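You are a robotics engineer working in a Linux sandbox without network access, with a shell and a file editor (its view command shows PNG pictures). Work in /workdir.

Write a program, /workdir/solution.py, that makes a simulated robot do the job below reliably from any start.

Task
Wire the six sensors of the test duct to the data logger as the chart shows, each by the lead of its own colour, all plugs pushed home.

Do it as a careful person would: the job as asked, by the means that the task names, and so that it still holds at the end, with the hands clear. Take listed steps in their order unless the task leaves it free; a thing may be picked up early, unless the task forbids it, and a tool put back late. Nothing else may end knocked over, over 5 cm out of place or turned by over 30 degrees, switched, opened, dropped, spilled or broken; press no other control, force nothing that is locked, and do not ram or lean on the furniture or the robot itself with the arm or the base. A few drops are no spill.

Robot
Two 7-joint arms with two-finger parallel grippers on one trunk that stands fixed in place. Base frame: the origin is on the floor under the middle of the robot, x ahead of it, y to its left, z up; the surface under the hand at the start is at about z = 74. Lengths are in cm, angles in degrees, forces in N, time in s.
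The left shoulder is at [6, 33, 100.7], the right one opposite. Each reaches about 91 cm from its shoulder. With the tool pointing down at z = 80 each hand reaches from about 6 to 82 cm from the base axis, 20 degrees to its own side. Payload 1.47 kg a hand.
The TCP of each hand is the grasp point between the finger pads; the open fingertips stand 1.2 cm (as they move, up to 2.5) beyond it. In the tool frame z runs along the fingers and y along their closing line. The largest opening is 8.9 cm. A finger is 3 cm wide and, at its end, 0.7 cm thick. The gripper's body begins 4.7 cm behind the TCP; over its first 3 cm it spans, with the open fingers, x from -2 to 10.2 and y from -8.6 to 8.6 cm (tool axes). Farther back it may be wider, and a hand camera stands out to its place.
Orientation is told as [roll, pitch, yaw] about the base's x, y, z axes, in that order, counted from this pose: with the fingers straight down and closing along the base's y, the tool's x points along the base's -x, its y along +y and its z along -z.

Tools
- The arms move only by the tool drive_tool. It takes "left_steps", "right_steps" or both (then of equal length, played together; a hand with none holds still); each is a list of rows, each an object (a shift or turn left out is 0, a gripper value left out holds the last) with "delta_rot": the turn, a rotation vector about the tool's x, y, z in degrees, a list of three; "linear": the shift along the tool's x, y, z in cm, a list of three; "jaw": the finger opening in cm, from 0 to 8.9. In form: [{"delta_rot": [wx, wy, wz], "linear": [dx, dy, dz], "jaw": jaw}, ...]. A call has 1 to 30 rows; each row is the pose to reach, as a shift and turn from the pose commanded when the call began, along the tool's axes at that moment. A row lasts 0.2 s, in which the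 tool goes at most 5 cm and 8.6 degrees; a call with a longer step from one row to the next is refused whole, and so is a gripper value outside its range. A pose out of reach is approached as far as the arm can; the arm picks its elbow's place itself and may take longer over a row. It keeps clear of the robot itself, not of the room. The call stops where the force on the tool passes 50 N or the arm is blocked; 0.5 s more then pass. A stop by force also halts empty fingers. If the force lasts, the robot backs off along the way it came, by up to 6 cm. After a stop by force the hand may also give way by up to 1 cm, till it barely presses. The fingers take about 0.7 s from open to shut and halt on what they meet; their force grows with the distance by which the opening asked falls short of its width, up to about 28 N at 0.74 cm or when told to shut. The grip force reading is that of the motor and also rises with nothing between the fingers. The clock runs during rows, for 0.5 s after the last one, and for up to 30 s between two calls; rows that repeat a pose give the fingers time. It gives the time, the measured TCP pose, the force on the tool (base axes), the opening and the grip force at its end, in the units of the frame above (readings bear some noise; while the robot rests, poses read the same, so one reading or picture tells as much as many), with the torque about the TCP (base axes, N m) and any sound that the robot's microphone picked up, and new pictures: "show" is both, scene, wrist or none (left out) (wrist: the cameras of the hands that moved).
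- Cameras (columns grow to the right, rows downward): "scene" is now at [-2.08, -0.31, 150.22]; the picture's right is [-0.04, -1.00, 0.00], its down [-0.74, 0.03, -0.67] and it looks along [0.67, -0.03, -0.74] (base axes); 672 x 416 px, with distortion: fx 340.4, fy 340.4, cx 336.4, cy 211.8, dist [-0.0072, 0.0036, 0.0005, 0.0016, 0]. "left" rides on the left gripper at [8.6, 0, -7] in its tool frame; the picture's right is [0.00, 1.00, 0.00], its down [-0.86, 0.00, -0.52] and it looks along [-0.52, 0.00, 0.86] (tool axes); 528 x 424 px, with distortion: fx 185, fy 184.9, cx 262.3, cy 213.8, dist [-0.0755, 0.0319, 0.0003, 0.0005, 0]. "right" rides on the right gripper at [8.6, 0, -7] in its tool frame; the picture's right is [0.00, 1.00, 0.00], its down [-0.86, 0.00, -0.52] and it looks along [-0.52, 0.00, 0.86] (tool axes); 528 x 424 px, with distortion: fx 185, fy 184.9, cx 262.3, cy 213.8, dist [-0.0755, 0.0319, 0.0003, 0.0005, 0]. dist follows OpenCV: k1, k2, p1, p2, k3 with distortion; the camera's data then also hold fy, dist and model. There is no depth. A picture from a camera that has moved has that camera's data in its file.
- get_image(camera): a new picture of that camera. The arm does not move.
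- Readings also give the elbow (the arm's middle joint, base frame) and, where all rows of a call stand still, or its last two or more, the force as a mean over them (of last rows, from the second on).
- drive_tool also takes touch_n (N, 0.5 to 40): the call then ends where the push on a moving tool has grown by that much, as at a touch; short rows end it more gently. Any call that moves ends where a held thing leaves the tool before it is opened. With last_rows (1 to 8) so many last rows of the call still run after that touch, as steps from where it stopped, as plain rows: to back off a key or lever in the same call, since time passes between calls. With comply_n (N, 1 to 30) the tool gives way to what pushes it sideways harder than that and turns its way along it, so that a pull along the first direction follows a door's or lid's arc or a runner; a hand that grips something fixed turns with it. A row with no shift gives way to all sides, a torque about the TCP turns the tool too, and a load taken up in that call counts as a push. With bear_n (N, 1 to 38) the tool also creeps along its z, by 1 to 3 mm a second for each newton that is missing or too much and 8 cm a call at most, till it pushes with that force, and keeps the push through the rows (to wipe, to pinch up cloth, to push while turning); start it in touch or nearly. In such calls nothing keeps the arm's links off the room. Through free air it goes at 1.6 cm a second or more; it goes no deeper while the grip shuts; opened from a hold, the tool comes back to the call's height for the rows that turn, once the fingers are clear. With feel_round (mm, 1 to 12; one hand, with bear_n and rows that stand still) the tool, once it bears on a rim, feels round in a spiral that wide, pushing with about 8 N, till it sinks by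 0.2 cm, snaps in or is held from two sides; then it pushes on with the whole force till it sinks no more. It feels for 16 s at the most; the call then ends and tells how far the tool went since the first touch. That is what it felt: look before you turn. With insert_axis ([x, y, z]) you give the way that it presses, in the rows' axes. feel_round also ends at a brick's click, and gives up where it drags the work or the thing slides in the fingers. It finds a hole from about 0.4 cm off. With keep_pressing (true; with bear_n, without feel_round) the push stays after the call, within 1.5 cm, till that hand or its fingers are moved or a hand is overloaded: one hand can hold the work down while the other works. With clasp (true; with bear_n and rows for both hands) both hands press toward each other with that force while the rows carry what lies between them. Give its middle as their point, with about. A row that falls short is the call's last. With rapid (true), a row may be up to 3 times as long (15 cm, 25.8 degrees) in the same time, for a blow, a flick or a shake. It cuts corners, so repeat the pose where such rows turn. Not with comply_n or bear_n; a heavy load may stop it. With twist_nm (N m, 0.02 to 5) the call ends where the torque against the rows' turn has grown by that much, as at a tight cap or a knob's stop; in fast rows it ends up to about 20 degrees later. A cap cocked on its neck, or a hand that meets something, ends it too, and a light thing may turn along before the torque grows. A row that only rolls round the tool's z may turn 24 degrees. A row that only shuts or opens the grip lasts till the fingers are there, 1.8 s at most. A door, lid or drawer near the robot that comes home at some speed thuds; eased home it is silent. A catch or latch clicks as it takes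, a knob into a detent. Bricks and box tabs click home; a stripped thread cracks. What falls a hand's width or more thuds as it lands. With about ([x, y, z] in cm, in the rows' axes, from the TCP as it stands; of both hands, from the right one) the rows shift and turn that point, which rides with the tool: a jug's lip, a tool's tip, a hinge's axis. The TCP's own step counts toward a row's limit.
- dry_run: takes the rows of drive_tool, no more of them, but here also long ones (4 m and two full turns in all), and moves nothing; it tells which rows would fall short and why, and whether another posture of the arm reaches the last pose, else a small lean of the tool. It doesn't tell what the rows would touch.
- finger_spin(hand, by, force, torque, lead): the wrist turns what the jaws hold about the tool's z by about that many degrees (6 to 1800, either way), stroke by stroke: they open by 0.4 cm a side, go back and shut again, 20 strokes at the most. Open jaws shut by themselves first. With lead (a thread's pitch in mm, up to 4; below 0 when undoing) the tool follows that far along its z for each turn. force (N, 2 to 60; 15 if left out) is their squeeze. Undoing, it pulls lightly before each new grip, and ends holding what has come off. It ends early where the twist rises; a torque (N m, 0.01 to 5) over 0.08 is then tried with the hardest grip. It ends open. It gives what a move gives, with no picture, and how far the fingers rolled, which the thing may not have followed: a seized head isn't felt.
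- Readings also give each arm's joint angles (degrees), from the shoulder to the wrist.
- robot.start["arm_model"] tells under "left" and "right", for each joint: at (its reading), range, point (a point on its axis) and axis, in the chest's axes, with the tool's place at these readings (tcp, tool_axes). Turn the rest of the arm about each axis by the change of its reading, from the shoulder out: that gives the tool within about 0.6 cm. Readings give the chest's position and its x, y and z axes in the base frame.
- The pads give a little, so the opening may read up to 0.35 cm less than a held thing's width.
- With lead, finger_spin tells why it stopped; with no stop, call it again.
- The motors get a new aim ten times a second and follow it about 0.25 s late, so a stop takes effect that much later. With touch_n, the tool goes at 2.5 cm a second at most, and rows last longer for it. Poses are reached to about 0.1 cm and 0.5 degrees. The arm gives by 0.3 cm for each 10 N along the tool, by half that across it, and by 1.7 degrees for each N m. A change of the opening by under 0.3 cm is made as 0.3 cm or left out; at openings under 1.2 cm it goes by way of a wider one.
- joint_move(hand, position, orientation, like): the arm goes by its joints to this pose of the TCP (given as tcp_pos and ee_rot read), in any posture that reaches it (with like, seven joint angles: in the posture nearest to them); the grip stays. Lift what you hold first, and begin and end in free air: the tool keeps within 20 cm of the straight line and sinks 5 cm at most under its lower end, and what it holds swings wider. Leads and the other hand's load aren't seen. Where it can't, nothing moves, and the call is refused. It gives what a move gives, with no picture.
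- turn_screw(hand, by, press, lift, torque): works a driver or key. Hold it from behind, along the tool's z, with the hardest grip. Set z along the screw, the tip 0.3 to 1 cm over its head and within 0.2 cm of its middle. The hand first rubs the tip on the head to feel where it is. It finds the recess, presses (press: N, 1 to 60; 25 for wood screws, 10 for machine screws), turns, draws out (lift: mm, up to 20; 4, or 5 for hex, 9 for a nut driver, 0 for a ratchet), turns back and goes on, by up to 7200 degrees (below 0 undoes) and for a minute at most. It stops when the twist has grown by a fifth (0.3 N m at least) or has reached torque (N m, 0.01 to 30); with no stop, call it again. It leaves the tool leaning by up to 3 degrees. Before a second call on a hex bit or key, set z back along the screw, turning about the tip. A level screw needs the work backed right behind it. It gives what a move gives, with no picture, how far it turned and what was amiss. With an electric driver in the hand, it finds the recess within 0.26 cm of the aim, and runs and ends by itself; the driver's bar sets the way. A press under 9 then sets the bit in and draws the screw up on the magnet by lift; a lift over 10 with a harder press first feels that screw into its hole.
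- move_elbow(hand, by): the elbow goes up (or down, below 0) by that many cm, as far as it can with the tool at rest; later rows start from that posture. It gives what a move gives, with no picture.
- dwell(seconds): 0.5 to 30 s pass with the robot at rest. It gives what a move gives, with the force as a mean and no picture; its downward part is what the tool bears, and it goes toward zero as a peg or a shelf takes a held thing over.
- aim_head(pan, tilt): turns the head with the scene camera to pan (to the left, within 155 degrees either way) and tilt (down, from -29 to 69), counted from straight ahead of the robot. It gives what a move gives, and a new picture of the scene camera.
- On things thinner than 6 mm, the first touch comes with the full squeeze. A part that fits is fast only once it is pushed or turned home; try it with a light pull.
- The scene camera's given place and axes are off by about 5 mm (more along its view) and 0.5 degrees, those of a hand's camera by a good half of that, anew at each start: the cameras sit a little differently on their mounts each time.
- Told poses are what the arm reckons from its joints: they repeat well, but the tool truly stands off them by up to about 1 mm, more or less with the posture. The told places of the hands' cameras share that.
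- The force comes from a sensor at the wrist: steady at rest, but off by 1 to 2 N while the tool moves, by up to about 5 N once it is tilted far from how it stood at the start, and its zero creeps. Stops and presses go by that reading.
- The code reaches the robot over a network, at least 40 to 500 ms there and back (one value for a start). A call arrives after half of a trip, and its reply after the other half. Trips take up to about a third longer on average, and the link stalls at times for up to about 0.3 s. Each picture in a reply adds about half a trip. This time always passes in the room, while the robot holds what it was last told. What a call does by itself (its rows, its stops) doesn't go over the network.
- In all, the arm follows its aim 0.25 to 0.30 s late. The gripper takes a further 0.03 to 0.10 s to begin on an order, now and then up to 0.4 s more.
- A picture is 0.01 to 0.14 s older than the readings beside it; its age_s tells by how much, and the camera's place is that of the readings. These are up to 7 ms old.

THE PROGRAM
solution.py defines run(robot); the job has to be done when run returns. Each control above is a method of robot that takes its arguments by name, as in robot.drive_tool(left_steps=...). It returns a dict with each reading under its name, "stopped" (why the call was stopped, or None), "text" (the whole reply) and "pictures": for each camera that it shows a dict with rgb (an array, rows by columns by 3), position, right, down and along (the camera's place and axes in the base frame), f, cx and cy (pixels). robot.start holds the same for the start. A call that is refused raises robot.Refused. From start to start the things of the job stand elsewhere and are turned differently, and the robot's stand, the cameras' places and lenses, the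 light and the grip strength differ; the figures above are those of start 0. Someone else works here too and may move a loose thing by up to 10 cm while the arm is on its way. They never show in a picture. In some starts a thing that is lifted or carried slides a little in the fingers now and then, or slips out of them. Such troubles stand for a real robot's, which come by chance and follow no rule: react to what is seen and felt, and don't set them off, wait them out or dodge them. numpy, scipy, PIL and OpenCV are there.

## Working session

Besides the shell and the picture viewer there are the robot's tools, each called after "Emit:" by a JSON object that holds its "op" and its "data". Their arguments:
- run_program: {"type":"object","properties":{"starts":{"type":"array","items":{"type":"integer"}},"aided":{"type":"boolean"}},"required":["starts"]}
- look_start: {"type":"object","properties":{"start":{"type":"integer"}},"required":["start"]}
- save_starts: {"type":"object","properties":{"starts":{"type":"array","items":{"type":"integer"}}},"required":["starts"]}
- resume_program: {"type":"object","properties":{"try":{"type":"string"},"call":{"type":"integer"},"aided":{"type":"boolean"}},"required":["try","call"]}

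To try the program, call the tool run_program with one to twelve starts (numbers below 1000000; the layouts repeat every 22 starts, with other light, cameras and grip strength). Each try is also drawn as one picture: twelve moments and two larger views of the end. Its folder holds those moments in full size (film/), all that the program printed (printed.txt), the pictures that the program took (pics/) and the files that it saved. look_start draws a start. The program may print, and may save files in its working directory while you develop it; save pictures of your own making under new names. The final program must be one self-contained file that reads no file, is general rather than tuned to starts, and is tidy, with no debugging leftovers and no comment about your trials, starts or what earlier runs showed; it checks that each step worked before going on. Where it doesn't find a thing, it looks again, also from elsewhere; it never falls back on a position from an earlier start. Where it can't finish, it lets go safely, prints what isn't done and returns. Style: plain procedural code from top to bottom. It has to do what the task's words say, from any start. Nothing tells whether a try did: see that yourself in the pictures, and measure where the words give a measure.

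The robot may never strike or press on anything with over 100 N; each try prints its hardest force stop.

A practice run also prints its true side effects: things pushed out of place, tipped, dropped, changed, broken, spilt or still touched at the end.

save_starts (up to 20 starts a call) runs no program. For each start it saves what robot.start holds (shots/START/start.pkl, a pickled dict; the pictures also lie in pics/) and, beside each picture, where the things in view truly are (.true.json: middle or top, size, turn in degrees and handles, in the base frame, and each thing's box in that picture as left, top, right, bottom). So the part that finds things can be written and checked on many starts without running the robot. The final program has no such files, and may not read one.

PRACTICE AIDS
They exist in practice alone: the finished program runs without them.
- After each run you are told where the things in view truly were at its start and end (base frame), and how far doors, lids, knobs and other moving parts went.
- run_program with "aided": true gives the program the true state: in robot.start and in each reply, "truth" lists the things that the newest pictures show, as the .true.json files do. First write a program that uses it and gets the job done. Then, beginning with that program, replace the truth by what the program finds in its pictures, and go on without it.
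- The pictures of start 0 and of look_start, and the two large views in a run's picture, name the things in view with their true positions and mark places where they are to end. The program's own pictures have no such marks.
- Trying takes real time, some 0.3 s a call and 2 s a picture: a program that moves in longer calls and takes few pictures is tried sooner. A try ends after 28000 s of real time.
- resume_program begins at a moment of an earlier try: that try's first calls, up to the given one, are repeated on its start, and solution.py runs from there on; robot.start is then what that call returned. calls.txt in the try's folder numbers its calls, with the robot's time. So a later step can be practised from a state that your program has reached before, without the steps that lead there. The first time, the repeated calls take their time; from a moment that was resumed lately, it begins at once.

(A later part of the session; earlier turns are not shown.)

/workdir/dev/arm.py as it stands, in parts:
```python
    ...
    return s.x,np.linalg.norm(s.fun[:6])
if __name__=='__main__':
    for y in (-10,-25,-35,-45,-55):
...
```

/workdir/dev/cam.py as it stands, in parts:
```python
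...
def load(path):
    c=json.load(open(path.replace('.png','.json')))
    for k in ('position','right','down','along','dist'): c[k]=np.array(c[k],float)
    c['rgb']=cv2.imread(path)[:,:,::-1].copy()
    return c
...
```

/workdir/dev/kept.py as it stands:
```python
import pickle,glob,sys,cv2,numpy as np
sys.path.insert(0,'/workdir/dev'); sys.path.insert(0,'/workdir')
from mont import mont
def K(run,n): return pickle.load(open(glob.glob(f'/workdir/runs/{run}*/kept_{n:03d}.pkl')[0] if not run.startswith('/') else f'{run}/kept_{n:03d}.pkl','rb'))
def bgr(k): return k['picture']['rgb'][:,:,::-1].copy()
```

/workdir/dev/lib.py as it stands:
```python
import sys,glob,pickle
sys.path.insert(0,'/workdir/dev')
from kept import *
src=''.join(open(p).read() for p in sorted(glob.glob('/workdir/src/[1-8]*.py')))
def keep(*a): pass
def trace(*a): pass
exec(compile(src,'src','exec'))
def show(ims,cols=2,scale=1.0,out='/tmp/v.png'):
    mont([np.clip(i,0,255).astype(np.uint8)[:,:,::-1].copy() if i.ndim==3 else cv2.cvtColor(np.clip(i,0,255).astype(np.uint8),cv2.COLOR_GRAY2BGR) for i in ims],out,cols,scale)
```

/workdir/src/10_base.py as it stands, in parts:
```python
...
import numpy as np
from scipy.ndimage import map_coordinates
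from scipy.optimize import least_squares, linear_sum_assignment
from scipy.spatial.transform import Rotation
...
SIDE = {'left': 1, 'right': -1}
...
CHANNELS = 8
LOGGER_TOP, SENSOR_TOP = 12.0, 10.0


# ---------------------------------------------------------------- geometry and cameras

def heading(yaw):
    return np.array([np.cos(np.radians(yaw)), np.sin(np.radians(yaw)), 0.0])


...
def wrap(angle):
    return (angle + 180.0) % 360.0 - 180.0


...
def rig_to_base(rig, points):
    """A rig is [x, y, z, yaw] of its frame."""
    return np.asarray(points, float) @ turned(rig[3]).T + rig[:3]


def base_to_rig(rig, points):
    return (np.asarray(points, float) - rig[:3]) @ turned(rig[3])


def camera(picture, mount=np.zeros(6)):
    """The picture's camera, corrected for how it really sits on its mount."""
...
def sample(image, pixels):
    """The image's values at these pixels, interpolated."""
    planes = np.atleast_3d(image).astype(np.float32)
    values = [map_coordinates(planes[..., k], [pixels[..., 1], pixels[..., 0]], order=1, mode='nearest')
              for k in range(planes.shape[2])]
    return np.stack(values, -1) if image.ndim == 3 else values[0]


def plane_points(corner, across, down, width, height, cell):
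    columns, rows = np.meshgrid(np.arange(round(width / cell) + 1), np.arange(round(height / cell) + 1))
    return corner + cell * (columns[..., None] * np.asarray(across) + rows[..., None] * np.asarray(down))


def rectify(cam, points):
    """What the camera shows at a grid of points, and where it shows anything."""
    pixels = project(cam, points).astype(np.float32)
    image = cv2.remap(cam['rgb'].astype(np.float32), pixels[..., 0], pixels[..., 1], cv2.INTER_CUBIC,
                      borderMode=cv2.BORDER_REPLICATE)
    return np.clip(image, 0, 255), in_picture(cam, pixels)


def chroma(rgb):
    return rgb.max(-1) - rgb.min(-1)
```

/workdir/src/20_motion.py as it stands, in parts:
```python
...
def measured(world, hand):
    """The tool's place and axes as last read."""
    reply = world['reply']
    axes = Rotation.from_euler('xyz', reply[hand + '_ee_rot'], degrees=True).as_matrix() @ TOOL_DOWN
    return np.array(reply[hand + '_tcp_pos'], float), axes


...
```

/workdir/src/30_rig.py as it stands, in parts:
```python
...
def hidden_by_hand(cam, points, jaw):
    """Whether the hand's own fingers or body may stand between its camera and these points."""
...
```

```bash
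cd /workdir; python3 - <<'E'
import re
p='src/10_base.py'; t=open(p).read()
t=t.replace("from scipy.ndimage import map_coordinates\n","")
t=t.replace('''    planes = np.atleast_3d(image).astype(np.float32)
    values = [map_coordinates(planes[..., k], [pixels[..., 1], pixels[..., 0]], order=1, mode='nearest')
              for k in range(planes.shape[2])]
    return np.stack(values, -1) if image.ndim == 3 else values[0]
''','''    table = pixels.reshape(-1, pixels.shape[-2], 2).astype(np.float32)
    values = cv2.remap(image.astype(np.float32), table, None, cv2.INTER_LINEAR, borderMode=cv2.BORDER_REPLICATE)
    return values.reshape(pixels.shape[:-1] + image.shape[2:])
''')
t=t.replace('''def chroma(rgb):
    return rgb.max(-1) - rgb.min(-1)
''','''def chroma(rgb):
    return rgb.max(-1) - rgb.min(-1)


def ramp(value, low, high):
    return np.clip((value - low) / (high - low), 0, 1)


def hue_of(rgb):
    red, green, blue = np.moveaxis(rgb, -1, 0)
    return (np.degrees(np.arctan2(np.sqrt(3) * (green - blue), 2 * red - green - blue)) + 70) % 360 - 70
''')
t=t.replace('''LOGGER_TOP, SENSOR_TOP = 12.0, 10.0
''','''LOGGER_TOP, SENSOR_TOP = 12.0, 10.0
HUES = {'red': (-40, 12), 'orange': (12, 38), 'yellow': (38, 90), 'green': (90, 178), 'blue': (178, 260)}
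COLOURS = (*HUES, 'white')
PLUG_RADIUS = 0.74
''')
open(p,'w').write(t)
E
cat > src/50_plugs.py <<'E'


# ---------------------------------------------------------------- finding the plugs

def bench_view(cam, rig, middle, size, cell, jaw=None, height=PLUG_RADIUS):
    """A level map of what the camera shows around middle: each lead colour, dark spots, and what is in sight."""
    corner = np.array([middle[0] - size[0] / 2, middle[1] - size[1] / 2, rig[2] + height])
    points = plane_points(corner, [1, 0, 0], [0, 1, 0], size[0], size[1], cell)
    image, seen = rectify(cam, points)
    if jaw is not None:
        seen &= ~hidden_by_hand(cam, points, jaw)
    depth, left, _ = np.moveaxis(base_to_rig(rig, points), -1, 0)
    bench = seen & (depth < -1) & (depth > -31) & (np.abs(left + 5) < 55)
    if bench.sum() < 100:
        bench = seen | ~seen.any()
    image = cv2.GaussianBlur(image, (0, 0), 0.07 / cell)
    balanced = image / (np.median(image[bench], 0) + 1)
    grey = np.where(seen, np.clip(100 * balanced.mean(-1), 0, 255), 100).astype(np.uint8)
    shade = balanced / (cv2.medianBlur(grey, 2 * round(2.6 / cell) + 1)[..., None] / 100 + 0.02)
    vivid, hue = chroma(shade) / (shade.max(-1) + 0.3), hue_of(shade)
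    maps = {name: ramp(vivid, 0.1, 0.32) * ramp(hue, low - 3, low + 3) * ramp(hue, high + 3, high - 3) * seen
            for name, (low, high) in HUES.items()}
    maps['white'] = ramp(shade.min(-1), 1.08, 1.45) * ramp(vivid, 0.24, 0.14) * seen
    return {'corner': corner[:2], 'cell': cell, 'maps': maps, 'seen': seen, 'depth': depth, 'left': left,
            'dark': ramp(shade.max(-1), 0.95, 0.5) * seen, 'shade': shade}


def read_view(view, layer, poses, spots):
    """A map's values at spots (along, across) of a plug in each of these poses (x, y, yaw)."""
    poses = np.atleast_2d(poses)
    cos, sin = np.cos(np.radians(poses[:, 2:])), np.sin(np.radians(poses[:, 2:]))
    places = np.stack([poses[:, :1] + cos * spots[:, 0] - sin * spots[:, 1],
                       poses[:, 1:2] + sin * spots[:, 0] + cos * spots[:, 1]], -1)
    return sample(layer, (places - view['corner']) / view['cell'])


def patch(along, across, step=0.2):
    """Spots that fill a box (along: from, to) and its mirror image (across: from, to) about a plug's axis."""
    rows, columns = (np.linspace(low, high, max(1, round((high - low) / step) + 1)) for low, high in (along, across))
    return np.array([[row, side * column] for row in rows for column in columns for side in (1, -1)])


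def plug_scores(view, colour, poses):
    """How well a coloured body, a dark boot and the start of a cord fit at these poses of the body's middle."""
    def mean(layer, along, across):
        return read_view(view, layer, poses, patch(along, across)).mean(1)
    tint = view['maps'][colour]
    body = mean(tint, (-1.0, 1.0), (0.1, 0.65)) - 0.7 * mean(tint, (-1.0, 1.0), (0.9, 1.5))
    ends = mean(tint, (-2.0, -1.3), (0.1, 0.7)) + (colour != 'white') * mean(tint, (1.3, 1.9), (0.1, 0.7))
    boot = mean(view['dark'], (-1.95, -1.25), (0.0, 0.25)) - 0.5 * mean(view['dark'], (-1.95, -1.25), (0.6, 1.0))
    cord = mean(tint, (-3.4, -2.4), (0.05, 0.1)) - mean(tint, (-3.4, -2.4), (0.5, 0.9))
    return body - 0.3 * ends + 0.6 * boot + 0.35 * cord


def fit_plug(view, colour, pose, spans):
    """The best pose near this one, sought in ever finer steps (cm, degrees), and its score."""
    for shift, turn, turns in spans:
        steps = np.arange(-2, 3) * shift
        poses = pose + np.stack(np.meshgrid(steps, steps, np.arange(-turns, turns + 1) * turn), -1).reshape(-1, 3)
        scores = plug_scores(view, colour, poses)
        pose = poses[scores.argmax()]
    return np.r_[pose[:2], wrap(pose[2])], float(scores.max())


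def find_plugs(view, colour, least):
    """Loose plugs of this colour in the view, the clearest first, each with its pose (x, y, yaw) and score."""
    cell = view['cell']
    blobs = cv2.GaussianBlur(view['maps'][colour].astype(np.float32), (0, 0), 0.55 / cell)
    peaks = blobs == cv2.dilate(blobs, np.ones((2 * round(0.8 / cell) + 1,) * 2, np.uint8))
    fixtures = (view['depth'] > -0.8) & (view['left'] > -43) & (view['left'] < 34)
    rows, columns = np.nonzero(peaks & (blobs > 0.3) & ~fixtures)
    plugs = []
    for k in np.argsort(-blobs[rows, columns])[:30]:
        place = view['corner'] + cell * np.array([columns[k], rows[k]])
        pose, score = fit_plug(view, colour, np.r_[place, 0], [(0.3, 18, 10)])
        if score > 0.7 * least:
            pose, score = fit_plug(view, colour, pose, [(0.12, 5, 3), (0.04, 1.5, 3)])
        if score > least:
            plugs.append({'colour': colour, 'pose': pose, 'score': score})
    plugs.sort(key=lambda plug: -plug['score'])
    return [plug for k, plug in enumerate(plugs)
            if all(np.linalg.norm(plug['pose'][:2] - other['pose'][:2]) > 2.5 for other in plugs[:k])]
E
cat > dev/t_scene.py <<'E'
import sys; sys.path.insert(0,'/workdir/dev')
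from lib import *
import time
np.set_printoptions(suppress=True,precision=2,linewidth=150)
cals=pickle.load(open('/workdir/dev/cals006.pkl','rb'))
ims=[]
def draw(view,plugs,k=2):
    im=cv2.resize(np.clip(view['shade']*100*view['seen'][...,None],0,255).astype(np.uint8),None,fx=k,fy=k,interpolation=cv2.INTER_CUBIC)
    for p in plugs:
        c=((p['pose'][:2]-view['corner'])/view['cell']+0.5)*k; d=heading(p['pose'][2])[:2]/view['cell']*k; n=np.array([-d[1],d[0]])
        cv2.polylines(im,[np.int32([c+2.9*d,c+1.1*d+1.1*n,c-2.1*d+1.1*n,c-2.1*d-1.1*n,c+1.1*d-1.1*n])],True,(255,0,255),1)
        cv2.putText(im,'%s%.2f'%(p['colour'][0],p['score']),tuple(np.int32(c+[8,-8])),0,0.4,(0,255,255),1)
    return im
if __name__=='__main__':
  for s in (4,11,14,17):
    r='006_start%d'%s
    rig=cals[s]['left'][0]; t=time.time()
    view=bench_view(camera(K(r,0)['picture']),rig,rig_to_base(rig,[-15,-5,0]),(44,140),0.2)
    plugs=[p for c in COLOURS for p in find_plugs(view,c,0.45)]
    print(s,round(time.time()-t,2),[(p['colour'][0],round(p['score'],2)) for p in plugs])
    ims.append(draw(view,plugs,1.6))
  show(ims,4)
E
python3 dev/t_scene.py
```

```text
4 0.91 [('r', 1.04), ('r', 1.02), ('r', 0.94), ('r', 0.93), ('r', 0.67), ('r', 0.65), ('r', 0.65), ('r', 0.64), ('r', 0.64), ('r', 0.59), ('r', 0.57), ('r', 0.57), ('r', 0.57), ('r', 0.5), ('o', 0.84), ('o', 0.83), ('o', 0.72), ('o', 0.65), ('o', 0.65), ('o', 0.62), ('o', 0.62), ('o', 0.6), ('o', 0.6), ('o', 0.59), ('o', 0.59), ('o', 0.58), ('o', 0.58), ('o', 0.56), ('o', 0.55), ('o', 0.55), ('o', 0.55), ('o', 0.54), ('o', 0.48), ('y', 0.93), ('y', 0.89), ('y', 0.84), ('y', 0.79), ('y', 0.77), ('y', 0.7), ('y', 0.7), ('y', 0.63), ('y', 0.63), ('y', 0.59), ('y', 0.59), ('y', 0.57), ('y', 0.57), ('y', 0.56), ('y', 0.51), ('g', 1.43),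 ('g', 1.32), ('g', 0.91), ('g', 0.78), ('g', 0.49), ('g', 0.48), ('g', 0.48), ('g', 0.47), ('g', 0.47), ('g', 0.46), ('b', 1.14), ('b', 0.97), ('b', 0.92), ('b', 0.73), ('b', 0.71), ('b', 0.7), ('b', 0.69), ('b', 0.64), ('b', 0.59), ('b', 0.57), ('b', 0.57), ('b', 0.57), ('b', 0.56), ('b', 0.55), ('b', 0.54), ('b', 0.53), ('b', 0.51), ('b', 0.5), ('b', 0.49), ('b', 0.47), ('w', 1.58), ('w', 1.56), ('w', 1.15), ('w', 1.07), ('w', 1.01), ('w', 0.9), ('w', 0.78), ('w', 0.78), ('w', 0.78), ('w', 0.75), ('w', 0.71), ('w', 0.71), ('w', 0.68), ('w', 0.67), ('w', 0.66), ('w', 0.65), ('w', 0.65), ('w', 0.64), ('w', 0.62), ('w', 0.57), ('w', 0.57), ('w', 0.56), ('w', 0.56), ('w', 0.56), ('w', 0.52), ('w', 0.5), ('w', 0.47)]
11 0.94 [('r', 1.14), ('r', 1.05), ('r', 0.81), ('r', 0.69), ('r', 0.69), ('r', 0.66), ('r', 0.64), ('r', 0.64), ('r', 0.63), ('r', 0.63), ('r', 0.61), ('r', 0.6), ('r', 0.58), ('r', 0.58), ('r', 0.57), ('o', 0.86), ('o', 0.82), ('o', 0.78), ('o', 0.69), ('o', 0.66), ('o', 0.63), ('o', 0.62), ('o', 0.62), ('o', 0.59), ('o', 0.59), ('o', 0.58), ('o', 0.57), ('o', 0.56), ('o', 0.55), ('o', 0.53), ('y', 0.85), ('y', 0.74), ('y', 0.72), ('y', 0.68), ('y', 0.67), ('y', 0.64), ('y', 0.63), ('y', 0.62), ('y', 0.62), ('y', 0.6), ('y', 0.59), ('y', 0.56), ('y', 0.55), ('y', 0.54), ('y', 0.53), ('y', 0.52), ('y', 0.48), ('g', 1.5), ('g', 1.39), ('g', 0.9), ('g', 0.81), ('g', 0.65), ('g', 0.54), ('g', 0.53), ('g', 0.51), ('g', 0.5), ('g', 0.49), ('g', 0.49), ('g', 0.48), ('g', 0.48), ('g', 0.47), ('g', 0.45), ('b', 1.32), ('b', 1.13), ('b', 1.02), ('b', 0.78), ('b', 0.77), ('b', 0.74), ('b', 0.68), ('b', 0.66), ('b', 0.65), ('b', 0.64), ('b', 0.62), ('b', 0.61), ('b', 0.61), ('b', 0.6), ('b', 0.6), ('b', 0.58), ('b', 0.58), ('b', 0.58), ('b', 0.56), ('w', 1.71), ('w', 1.71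), ('w', 1.16), ('w', 1.15), ('w', 1.01), ('w', 0.94), ('w', 0.86), ('w', 0.78), ('w', 0.78), ('w', 0.76), ('w', 0.69), ('w', 0.68), ('w', 0.67), ('w', 0.67), ('w', 0.67), ('w', 0.67), ('w', 0.66), ('w', 0.65), ('w', 0.65), ('w', 0.65), ('w', 0.65), ('w', 0.65), ('w', 0.64), ('w', 0.64), ('w', 0.63), ('w', 0.58), ('w', 0.52)]
14 0.8 [('r', 0.92), ('r', 0.9), ('r', 0.79), ('r', 0.7), ('r', 0.66), ('r', 0.64), ('r', 0.64), ('r', 0.64), ('r', 0.62), ('r', 0.61), ('r', 0.59), ('r', 0.58), ('r', 0.58), ('r', 0.56), ('o', 0.87), ('o', 0.63), ('o', 0.62), ('o', 0.6), ('o', 0.59), ('o', 0.59), ('o', 0.59), ('o', 0.59), ('o', 0.58), ('o', 0.57), ('o', 0.57), ('o', 0.57), ('o', 0.54), ('o', 0.53), ('o', 0.52), ('o', 0.51), ('y', 0.81), ('y', 0.81), ('y', 0.74), ('y', 0.68), ('y', 0.65), ('y', 0.62), ('y', 0.6), ('y', 0.57), ('y', 0.57), ('y', 0.54), ('y', 0.53), ('y', 0.53), ('g', 1.35), ('g', 1.32), ('g', 0.83), ('g', 0.49), ('g', 0.47), ('g', 0.46), ('b', 1.15), ('b', 0.88), ('b', 0.86), ('b', 0.75), ('b', 0.75), ('b', 0.74), ('b', 0.73), ('b', 0.67), ('b', 0.65), ('b', 0.65), ('b', 0.61), ('b', 0.6), ('b', 0.57), ('b', 0.55), ('b', 0.54), ('b', 0.53), ('b', 0.53), ('b', 0.5), ('b', 0.49), ('b', 0.47), ('w', 1.46), ('w', 1.45), ('w', 1.1), ('w', 1.03), ('w', 0.95), ('w', 0.79), ('w', 0.78), ('w', 0.76), ('w', 0.74), ('w', 0.73), ('w', 0.72), ('w', 0.71), ('w', 0.7), ('w', 0.7), ('w', 0.69), ('w', 0.69), ('w', 0.69), ('w', 0.68), ('w', 0.66), ('w', 0.64), ('w', 0.63), ('w', 0.6), ('w', 0.59), ('w', 0.54), ('w', 0.5), ('w', 0.48), ('w', 0.46)]
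17 0.89 [('r', 1.1), ('r', 0.99), ('r', 0.95), ('r', 0.8), ('r', 0.77), ('r', 0.68), ('r', 0.67), ('r', 0.65), ('r', 0.64), ('r', 0.64), ('r', 0.62), ('r', 0.62), ('r', 0.61), ('r', 0.61), ('r', 0.61), ('o', 1.12), ('o', 1.04), ('o', 0.91), ('o', 0.89), ('o', 0.8), ('o', 0.72), ('o', 0.68), ('o', 0.67), ('o', 0.65), ('o', 0.63), ('o', 0.63), ('o', 0.62), ('o', 0.61), ('o', 0.61), ('o', 0.6), ('o', 0.6), ('o', 0.52), ('y', 1.06), ('y', 1.03), ('y', 1.01), ('y', 0.72), ('y', 0.71), ('y', 0.69), ('y', 0.66), ('y', 0.65), ('y', 0.64), ('y', 0.63), ('y', 0.62), ('y', 0.62), ('y', 0.58), ('y', 0.56), ('g', 1.55), ('g', 1.53), ('g', 0.92), ('g', 0.69), ('g', 0.68), ('g', 0.66), ('g', 0.65), ('g', 0.63), ('g', 0.62), ('g', 0.59), ('g', 0.58), ('g', 0.57), ('g', 0.57), ('g', 0.57), ('g', 0.55), ('g', 0.55), ('g', 0.54), ('g', 0.53), ('g', 0.52), ('g', 0.49), ('b', 1.42), ('b', 1.22), ('b', 0.99), ('b', 0.86), ('b', 0.8), ('b', 0.7), ('b', 0.67), ('b', 0.65), ('b', 0.64), ('b', 0.63), ('b', 0.62), ('b', 0.62), ('b', 0.61), ('b', 0.59), ('b', 0.59), ('b', 0.57), ('b', 0.54), ('w', 1.64), ('w', 1.58), ('w', 1.19), ('w', 1.15), ('w', 0.98), ('w', 0.91), ('w', 0.89), ('w', 0.84), ('w', 0.77), ('w', 0.68), ('w', 0.65), ('w', 0.65), ('w', 0.64), ('w', 0.64), ('w', 0.63), ('w', 0.63), ('w', 0.62), ('w', 0.62), ('w', 0.61), ('w', 0.59), ('w', 0.56), ('w', 0.56), ('w', 0.54), ('w', 0.52), ('w', 0.47)]
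```

View /tmp/v.png

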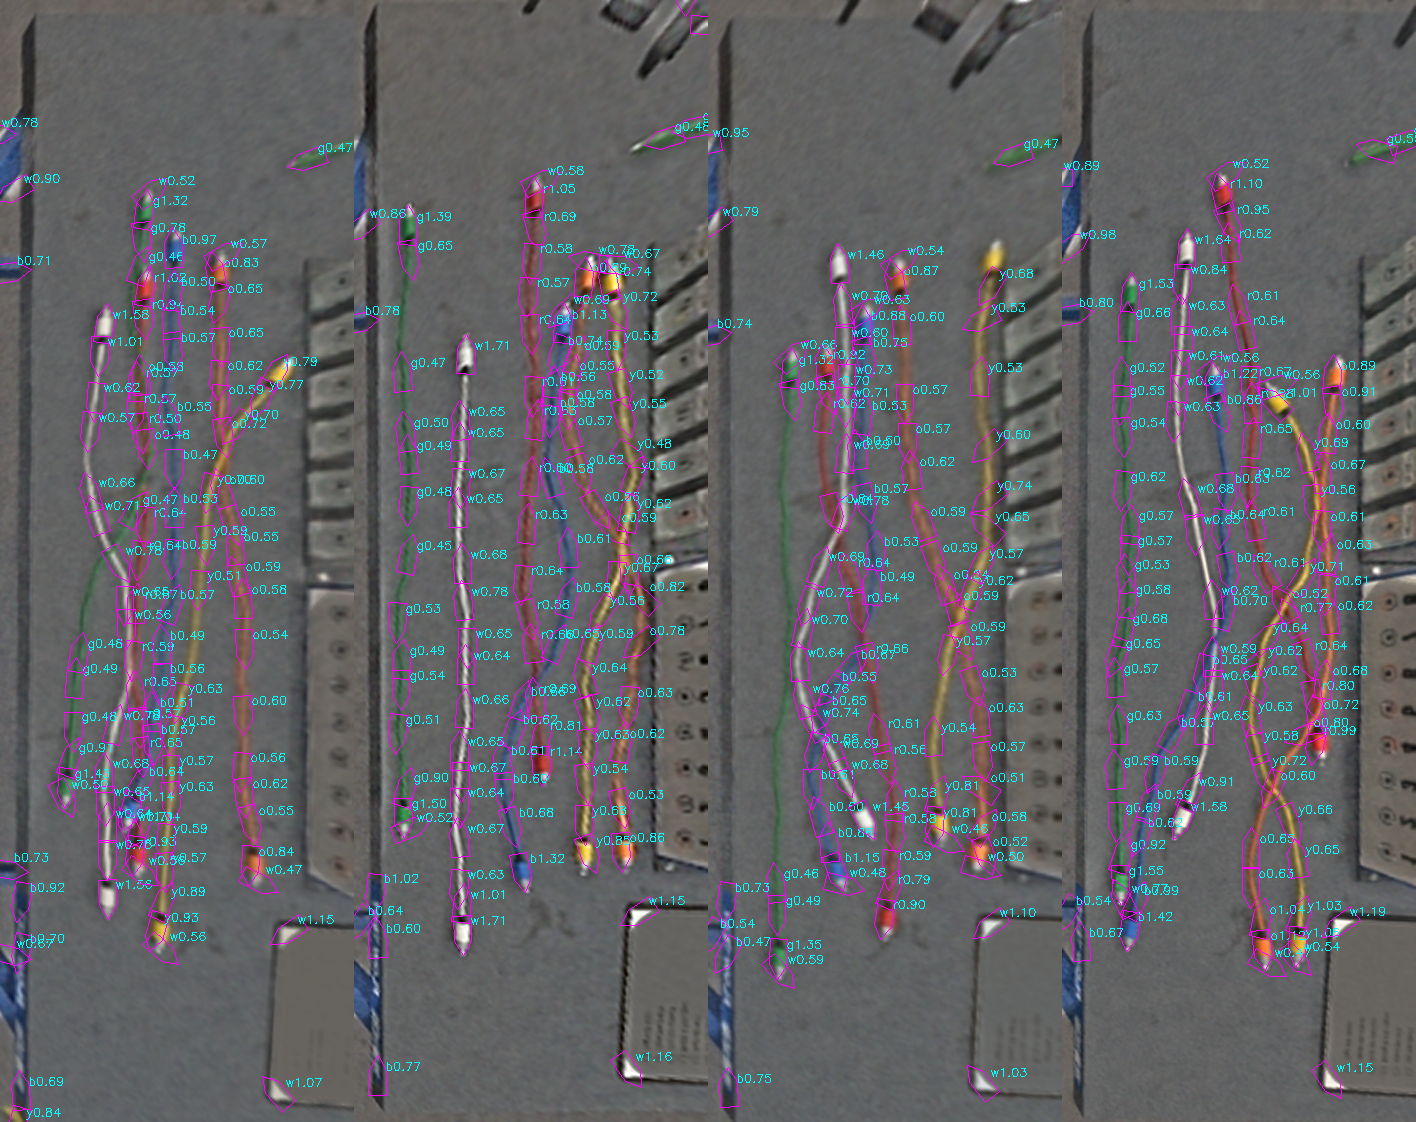

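```bash
cd /workdir; python3 - <<'E'
p='src/50_plugs.py'; t=open(p).read()
a=t.index("    vivid, hue = chroma"); b=t.index("def read_view")
t=t[:a]+'''    vivid, hue = chroma(shade), hue_of(shade)
    maps = {name: vivid * ramp(hue, low - 3, low + 3) * ramp(hue, high + 3, high - 3)
            for name, (low, high) in HUES.items()}
    maps['white'] = np.clip(shade.min(-1) - 1 - vivid, 0, None)
    for name, amount in maps.items():
        full = max(0.3, 0.85 * cv2.GaussianBlur(amount, (0, 0), 0.3 / cell)[bench].max())
        maps[name] = ramp(amount, 0.08, full) * seen
    return {'corner': corner[:2], 'cell': cell, 'maps': maps, 'seen': seen, 'depth': depth, 'left': left,
            'dark': ramp(shade.mean(-1), 0.95, 0.5) * seen, 'shade': shade}


'''+t[b:]
t=t.replace("fixtures = (view['depth'] > -0.8) & (view['left'] > -43) & (view['left'] < 34)","fixtures = (view['depth'] > -0.8) & (view['left'] > -43) & (view['left'] < 34) | (view['depth'] < -34)")
open(p,'w').write(t)
p='dev/t_scene.py'; t=open(p).read()
t=t.replace("print(s,round(time.time()-t,2),[(p['colour'][0],round(p['score'],2)) for p in plugs])","print(s,round(time.time()-t,2),' | '.join(c[0]+' '+' '.join('%.2f'%p['score'] for p in plugs if p['colour']==c)[:19] for c in COLOURS))").replace('0.45)]','0.55)]').replace('plugs,1.6','plugs,1.3')
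open(p,'w').write(t)
E
python3 dev/t_scene.py
```

```text
4 0.32 r 1.20 1.10 0.82 0.78 | o 1.08 1.03 | y 1.11 1.07 0.65 | g 1.27 1.20 0.83 | b 1.17 1.12 | w 1.46 1.44 0.97 0.85
11 0.32 r 1.24 1.09 | o 1.01 0.95 0.59 | y 1.01 0.99 0.62 | g 1.38 1.17 0.84 | b 1.21 1.19 | w 1.48 1.41 1.09 1.05
14 0.28 r 1.16 1.14 | o 0.97 0.83 0.61 | y 1.00 0.83 0.55 | g 1.26 1.22 | b 1.21 1.03 0.75 0.66 | w 1.33 1.26 0.96 0.88
17 0.41 r 1.20 1.12 0.60 | o 1.26 1.21 0.77 0.72 | y 1.32 1.21 0.78 | g 1.39 1.31 | b 1.38 1.31 0.80 0.79 | w 1.34 1.32 1.13 1.02
```

View /tmp/v.png

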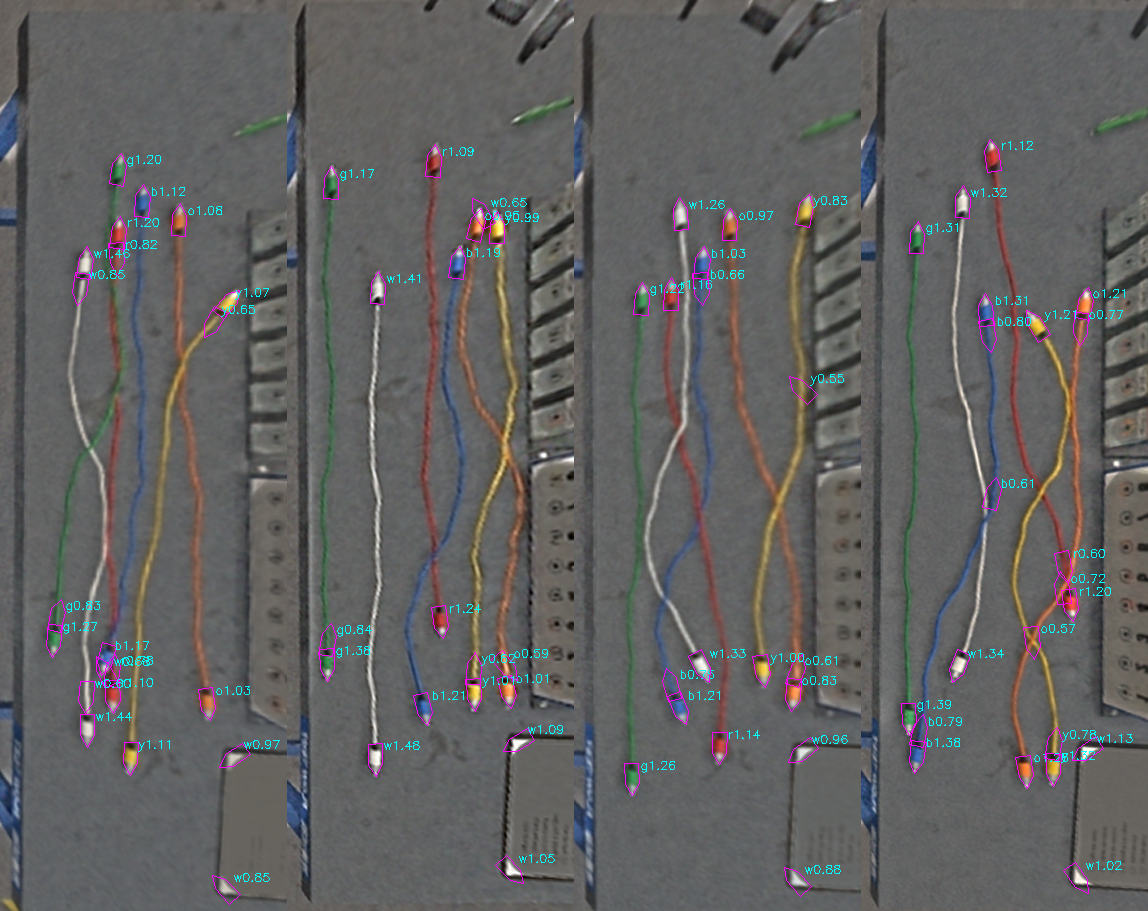

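```bash
cd /workdir; python3 - <<'E'
p='src/50_plugs.py'; t=open(p).read()
t=t.replace('''    shade = balanced / (cv2.medianBlur(grey, 2 * round(2.6 / cell) + 1)[..., None] / 100 + 0.02)
''','''    broad = cv2.morphologyEx(grey, cv2.MORPH_OPEN, np.ones((2 * round(1.4 / cell) + 1,) * 2, np.uint8))
    ground = np.maximum(cv2.medianBlur(grey, 2 * round(2.6 / cell) + 1), broad)
    shade = balanced / (ground[..., None] / 100 + 0.02)
''')
t=t.replace('''    return body - 0.3 * ends + 0.6 * boot + 0.35 * cord''','''    collar = mean(view['maps']['white'], (1.3, 2.3), (0.0, 0.25))
    return body - 0.3 * ends + 0.6 * boot + 0.35 * cord + 0.25 * collar''')
t=t.replace('''    return [plug for k, plug in enumerate(plugs)
            if all(np.linalg.norm(plug['pose'][:2] - other['pose'][:2]) > 2.5 for other in plugs[:k])]''','''    boots = [plug['pose'][:2] - 1.6 * heading(plug['pose'][2])[:2] for plug in plugs]
    return [plug for k, plug in enumerate(plugs) if all(np.linalg.norm(boots[k] - other) > 2.2 for other in boots[:k])]''')
open(p,'w').write(t)
E
python3 dev/t_scene.py; cat > /tmp/a.py <<'E'
import sys; sys.path.insert(0,'/workdir/dev')
from t_scene import *
ims=[]
for s in (4,11,14,17):
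  r='006_start%d'%s
  for n,h in ((1,'left'),(2,'right')):
    rig,mount=cals[s][h]; k=K(r,n); t=time.time()
    view=bench_view(camera(k['picture'],mount),rig,measured(k,h)[0]+[0,SIDE[h]*4,0],(30,30),0.1,0.5)
    plugs=[p for c in COLOURS for p in find_plugs(view,c,0.55)]
    T=np.array([x['centre'][:2] for x in k['reply']['truth'] if 'plug' in x['name']])
    err=[]
    for p in plugs:
        c=p['pose'][:2]+0.9*heading(p['pose'][2])[:2]; d=T-c; j=np.linalg.norm(d,axis=1).argmin()
        if np.linalg.norm(d[j])<1: err.append('%s %.2f %.2f'%(p['colour'][0],*-d[j]))
    print(s,h,round(time.time()-t,2),' | '.join(err))
    ims.append(draw(view,plugs,1.25))
show(ims,4)
E
python3 /tmp/a.py
```

```text
4 0.33 r 1.31 1.23 | o 1.17 1.11 | y 1.21 1.19 | g 1.40 1.29 | b 1.34 1.23 | w 1.60 1.59 0.78 0.68
11 0.32 r 1.36 1.20 | o 1.09 1.09 0.59 | y 1.14 1.07 | g 1.51 1.30 | b 1.31 1.30 | w 1.70 1.63 0.96 0.67
14 0.26 r 1.24 1.24 | o 1.08 0.93 | y 1.06 0.89 0.55 | g 1.34 1.33 | b 1.28 1.17 | w 1.45 1.40 0.56
17 0.38 r 1.32 1.26 0.60 | o 1.36 1.35 0.73 0.57 | y 1.39 1.34 | g 1.54 1.42 | b 1.48 1.47 0.61 | w 1.53 1.52 0.64
4 left 0.23 r 0.01 0.37 | g -0.10 0.28 | b -0.07 0.27 | w -0.01 0.33
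4 right 0.21 r 0.13 -0.31 | y -0.03 -0.22 | w -0.04 -0.23
11 left 0.2 r 0.18 -0.25 | y 0.28 -0.07 | g 0.18 -0.01 | b 0.28 -0.05
11 right 0.15 y 0.00 -0.11 | g 0.02 -0.31 | b 0.06 -0.10 | w 0.02 -0.11
14 left 0.21 y 0.22 -0.25 | g 0.15 0.01 | b 0.11 -0.09 | w 0.12 -0.18
14 right 0.13 r -0.10 -0.07 | g -0.04 -0.03 | b -0.16 -0.13 | w -0.23 -0.10
17 left 0.24 r 0.07 0.16 | y -0.01 0.24 | g 0.07 0.46 | b 0.10 0.37 | w 0.08 0.24
17 right 0.15 y 0.09 0.05 | g 0.07 -0.14 | b 0.02 0.01
```

View /tmp/v.png

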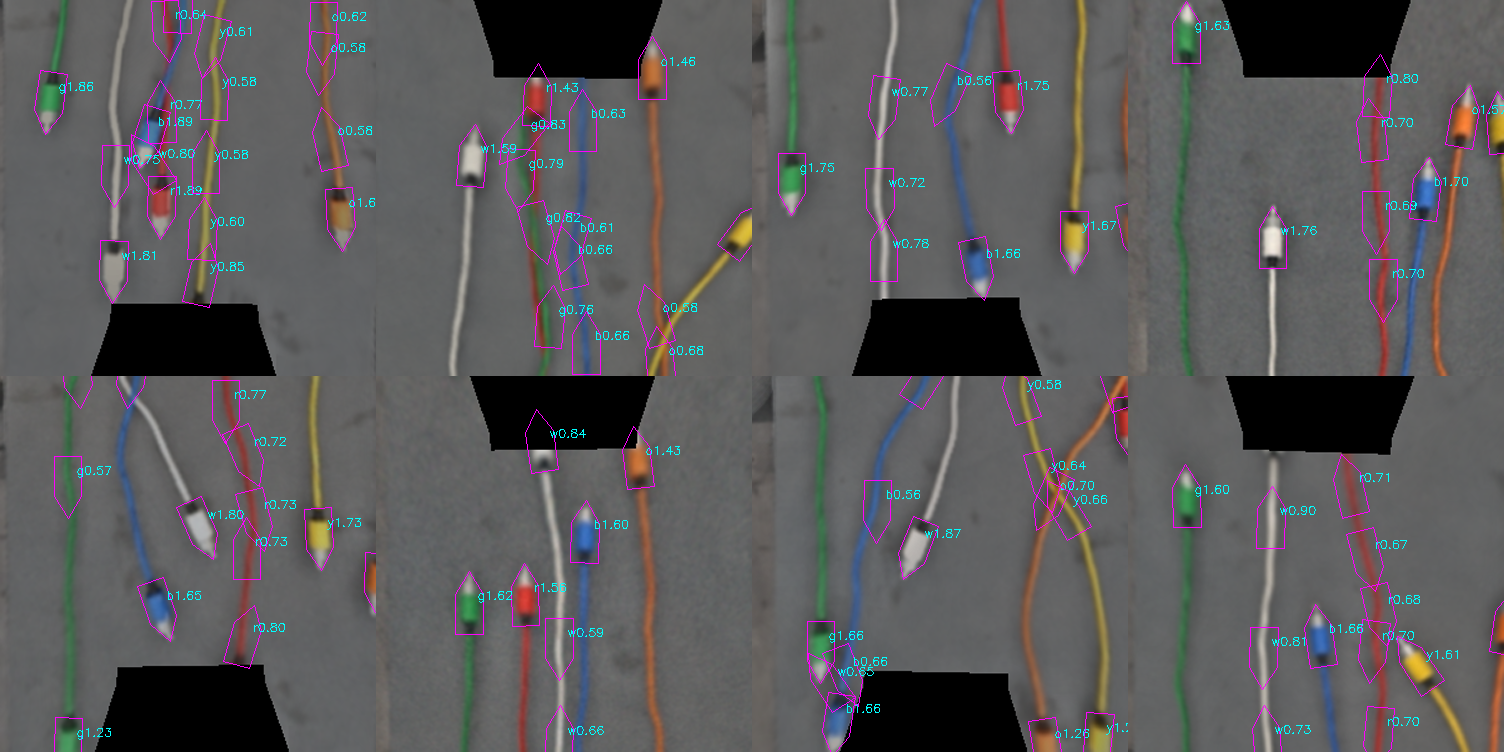

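```bash
cd /workdir; cat > /tmp/a.py <<'E'
import sys; sys.path.insert(0,'/workdir/dev')
from t_scene import *
import json,io,contextlib
for s in range(22):
    P={};O=None
    for f in glob.glob(f'/workdir/shots/{s}/pics/*.true.json'):
        t=json.load(open(f)); t=t if isinstance(t,list) else t['things']
        for x in t:
            if 'plug' in x['name']: P[(x['name'][0],tuple(x['centre'][:2]))]=x['yaw']
            if x['name']=='orange lead': O=np.array(x['corners'])[[0,2],:2]
    L=[]
    for (c,p),yaw in P.items():
        other=[q for (cc,q) in P if cc==c and q!=p][0]; sgn=1 if p[1]>other[1] else -1
        d=heading(90+yaw)[:2]; d*=np.sign(d[1])*sgn; L.append((c,np.array(p),d))
    for e in O:
        d=np.array([0,1. if e[1]>O[:,1].mean() else -1]); L.append(('o',e+2.8*d,d))
    out=[]
    for i,(c,p,d) in enumerate(L):
        pad=p+np.linspace(-2.5,0.5,7)[:,None]*d
        for j,(c2,p2,d2) in enumerate(L):
            if i==j: continue
            q=p2+np.linspace(-2,1.1,7)[:,None]*d2
            m=np.linalg.norm(pad[:,None]-q[None],axis=2).min()
            if m<2.8 and i<j: out.append('%s-%s %.1f'%(c,c2,m))
    print(s,out)
E
python3 /tmp/a.py
```

```text
0 ['g-w 1.9']
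1 []
2 []
3 []
4 ['r-b 2.5']
5 []
6 []
7 []
8 []
9 []
10 []
11 []
12 []
13 []
14 []
15 []
16 []
17 []
18 []
19 []
20 []
21 []
```

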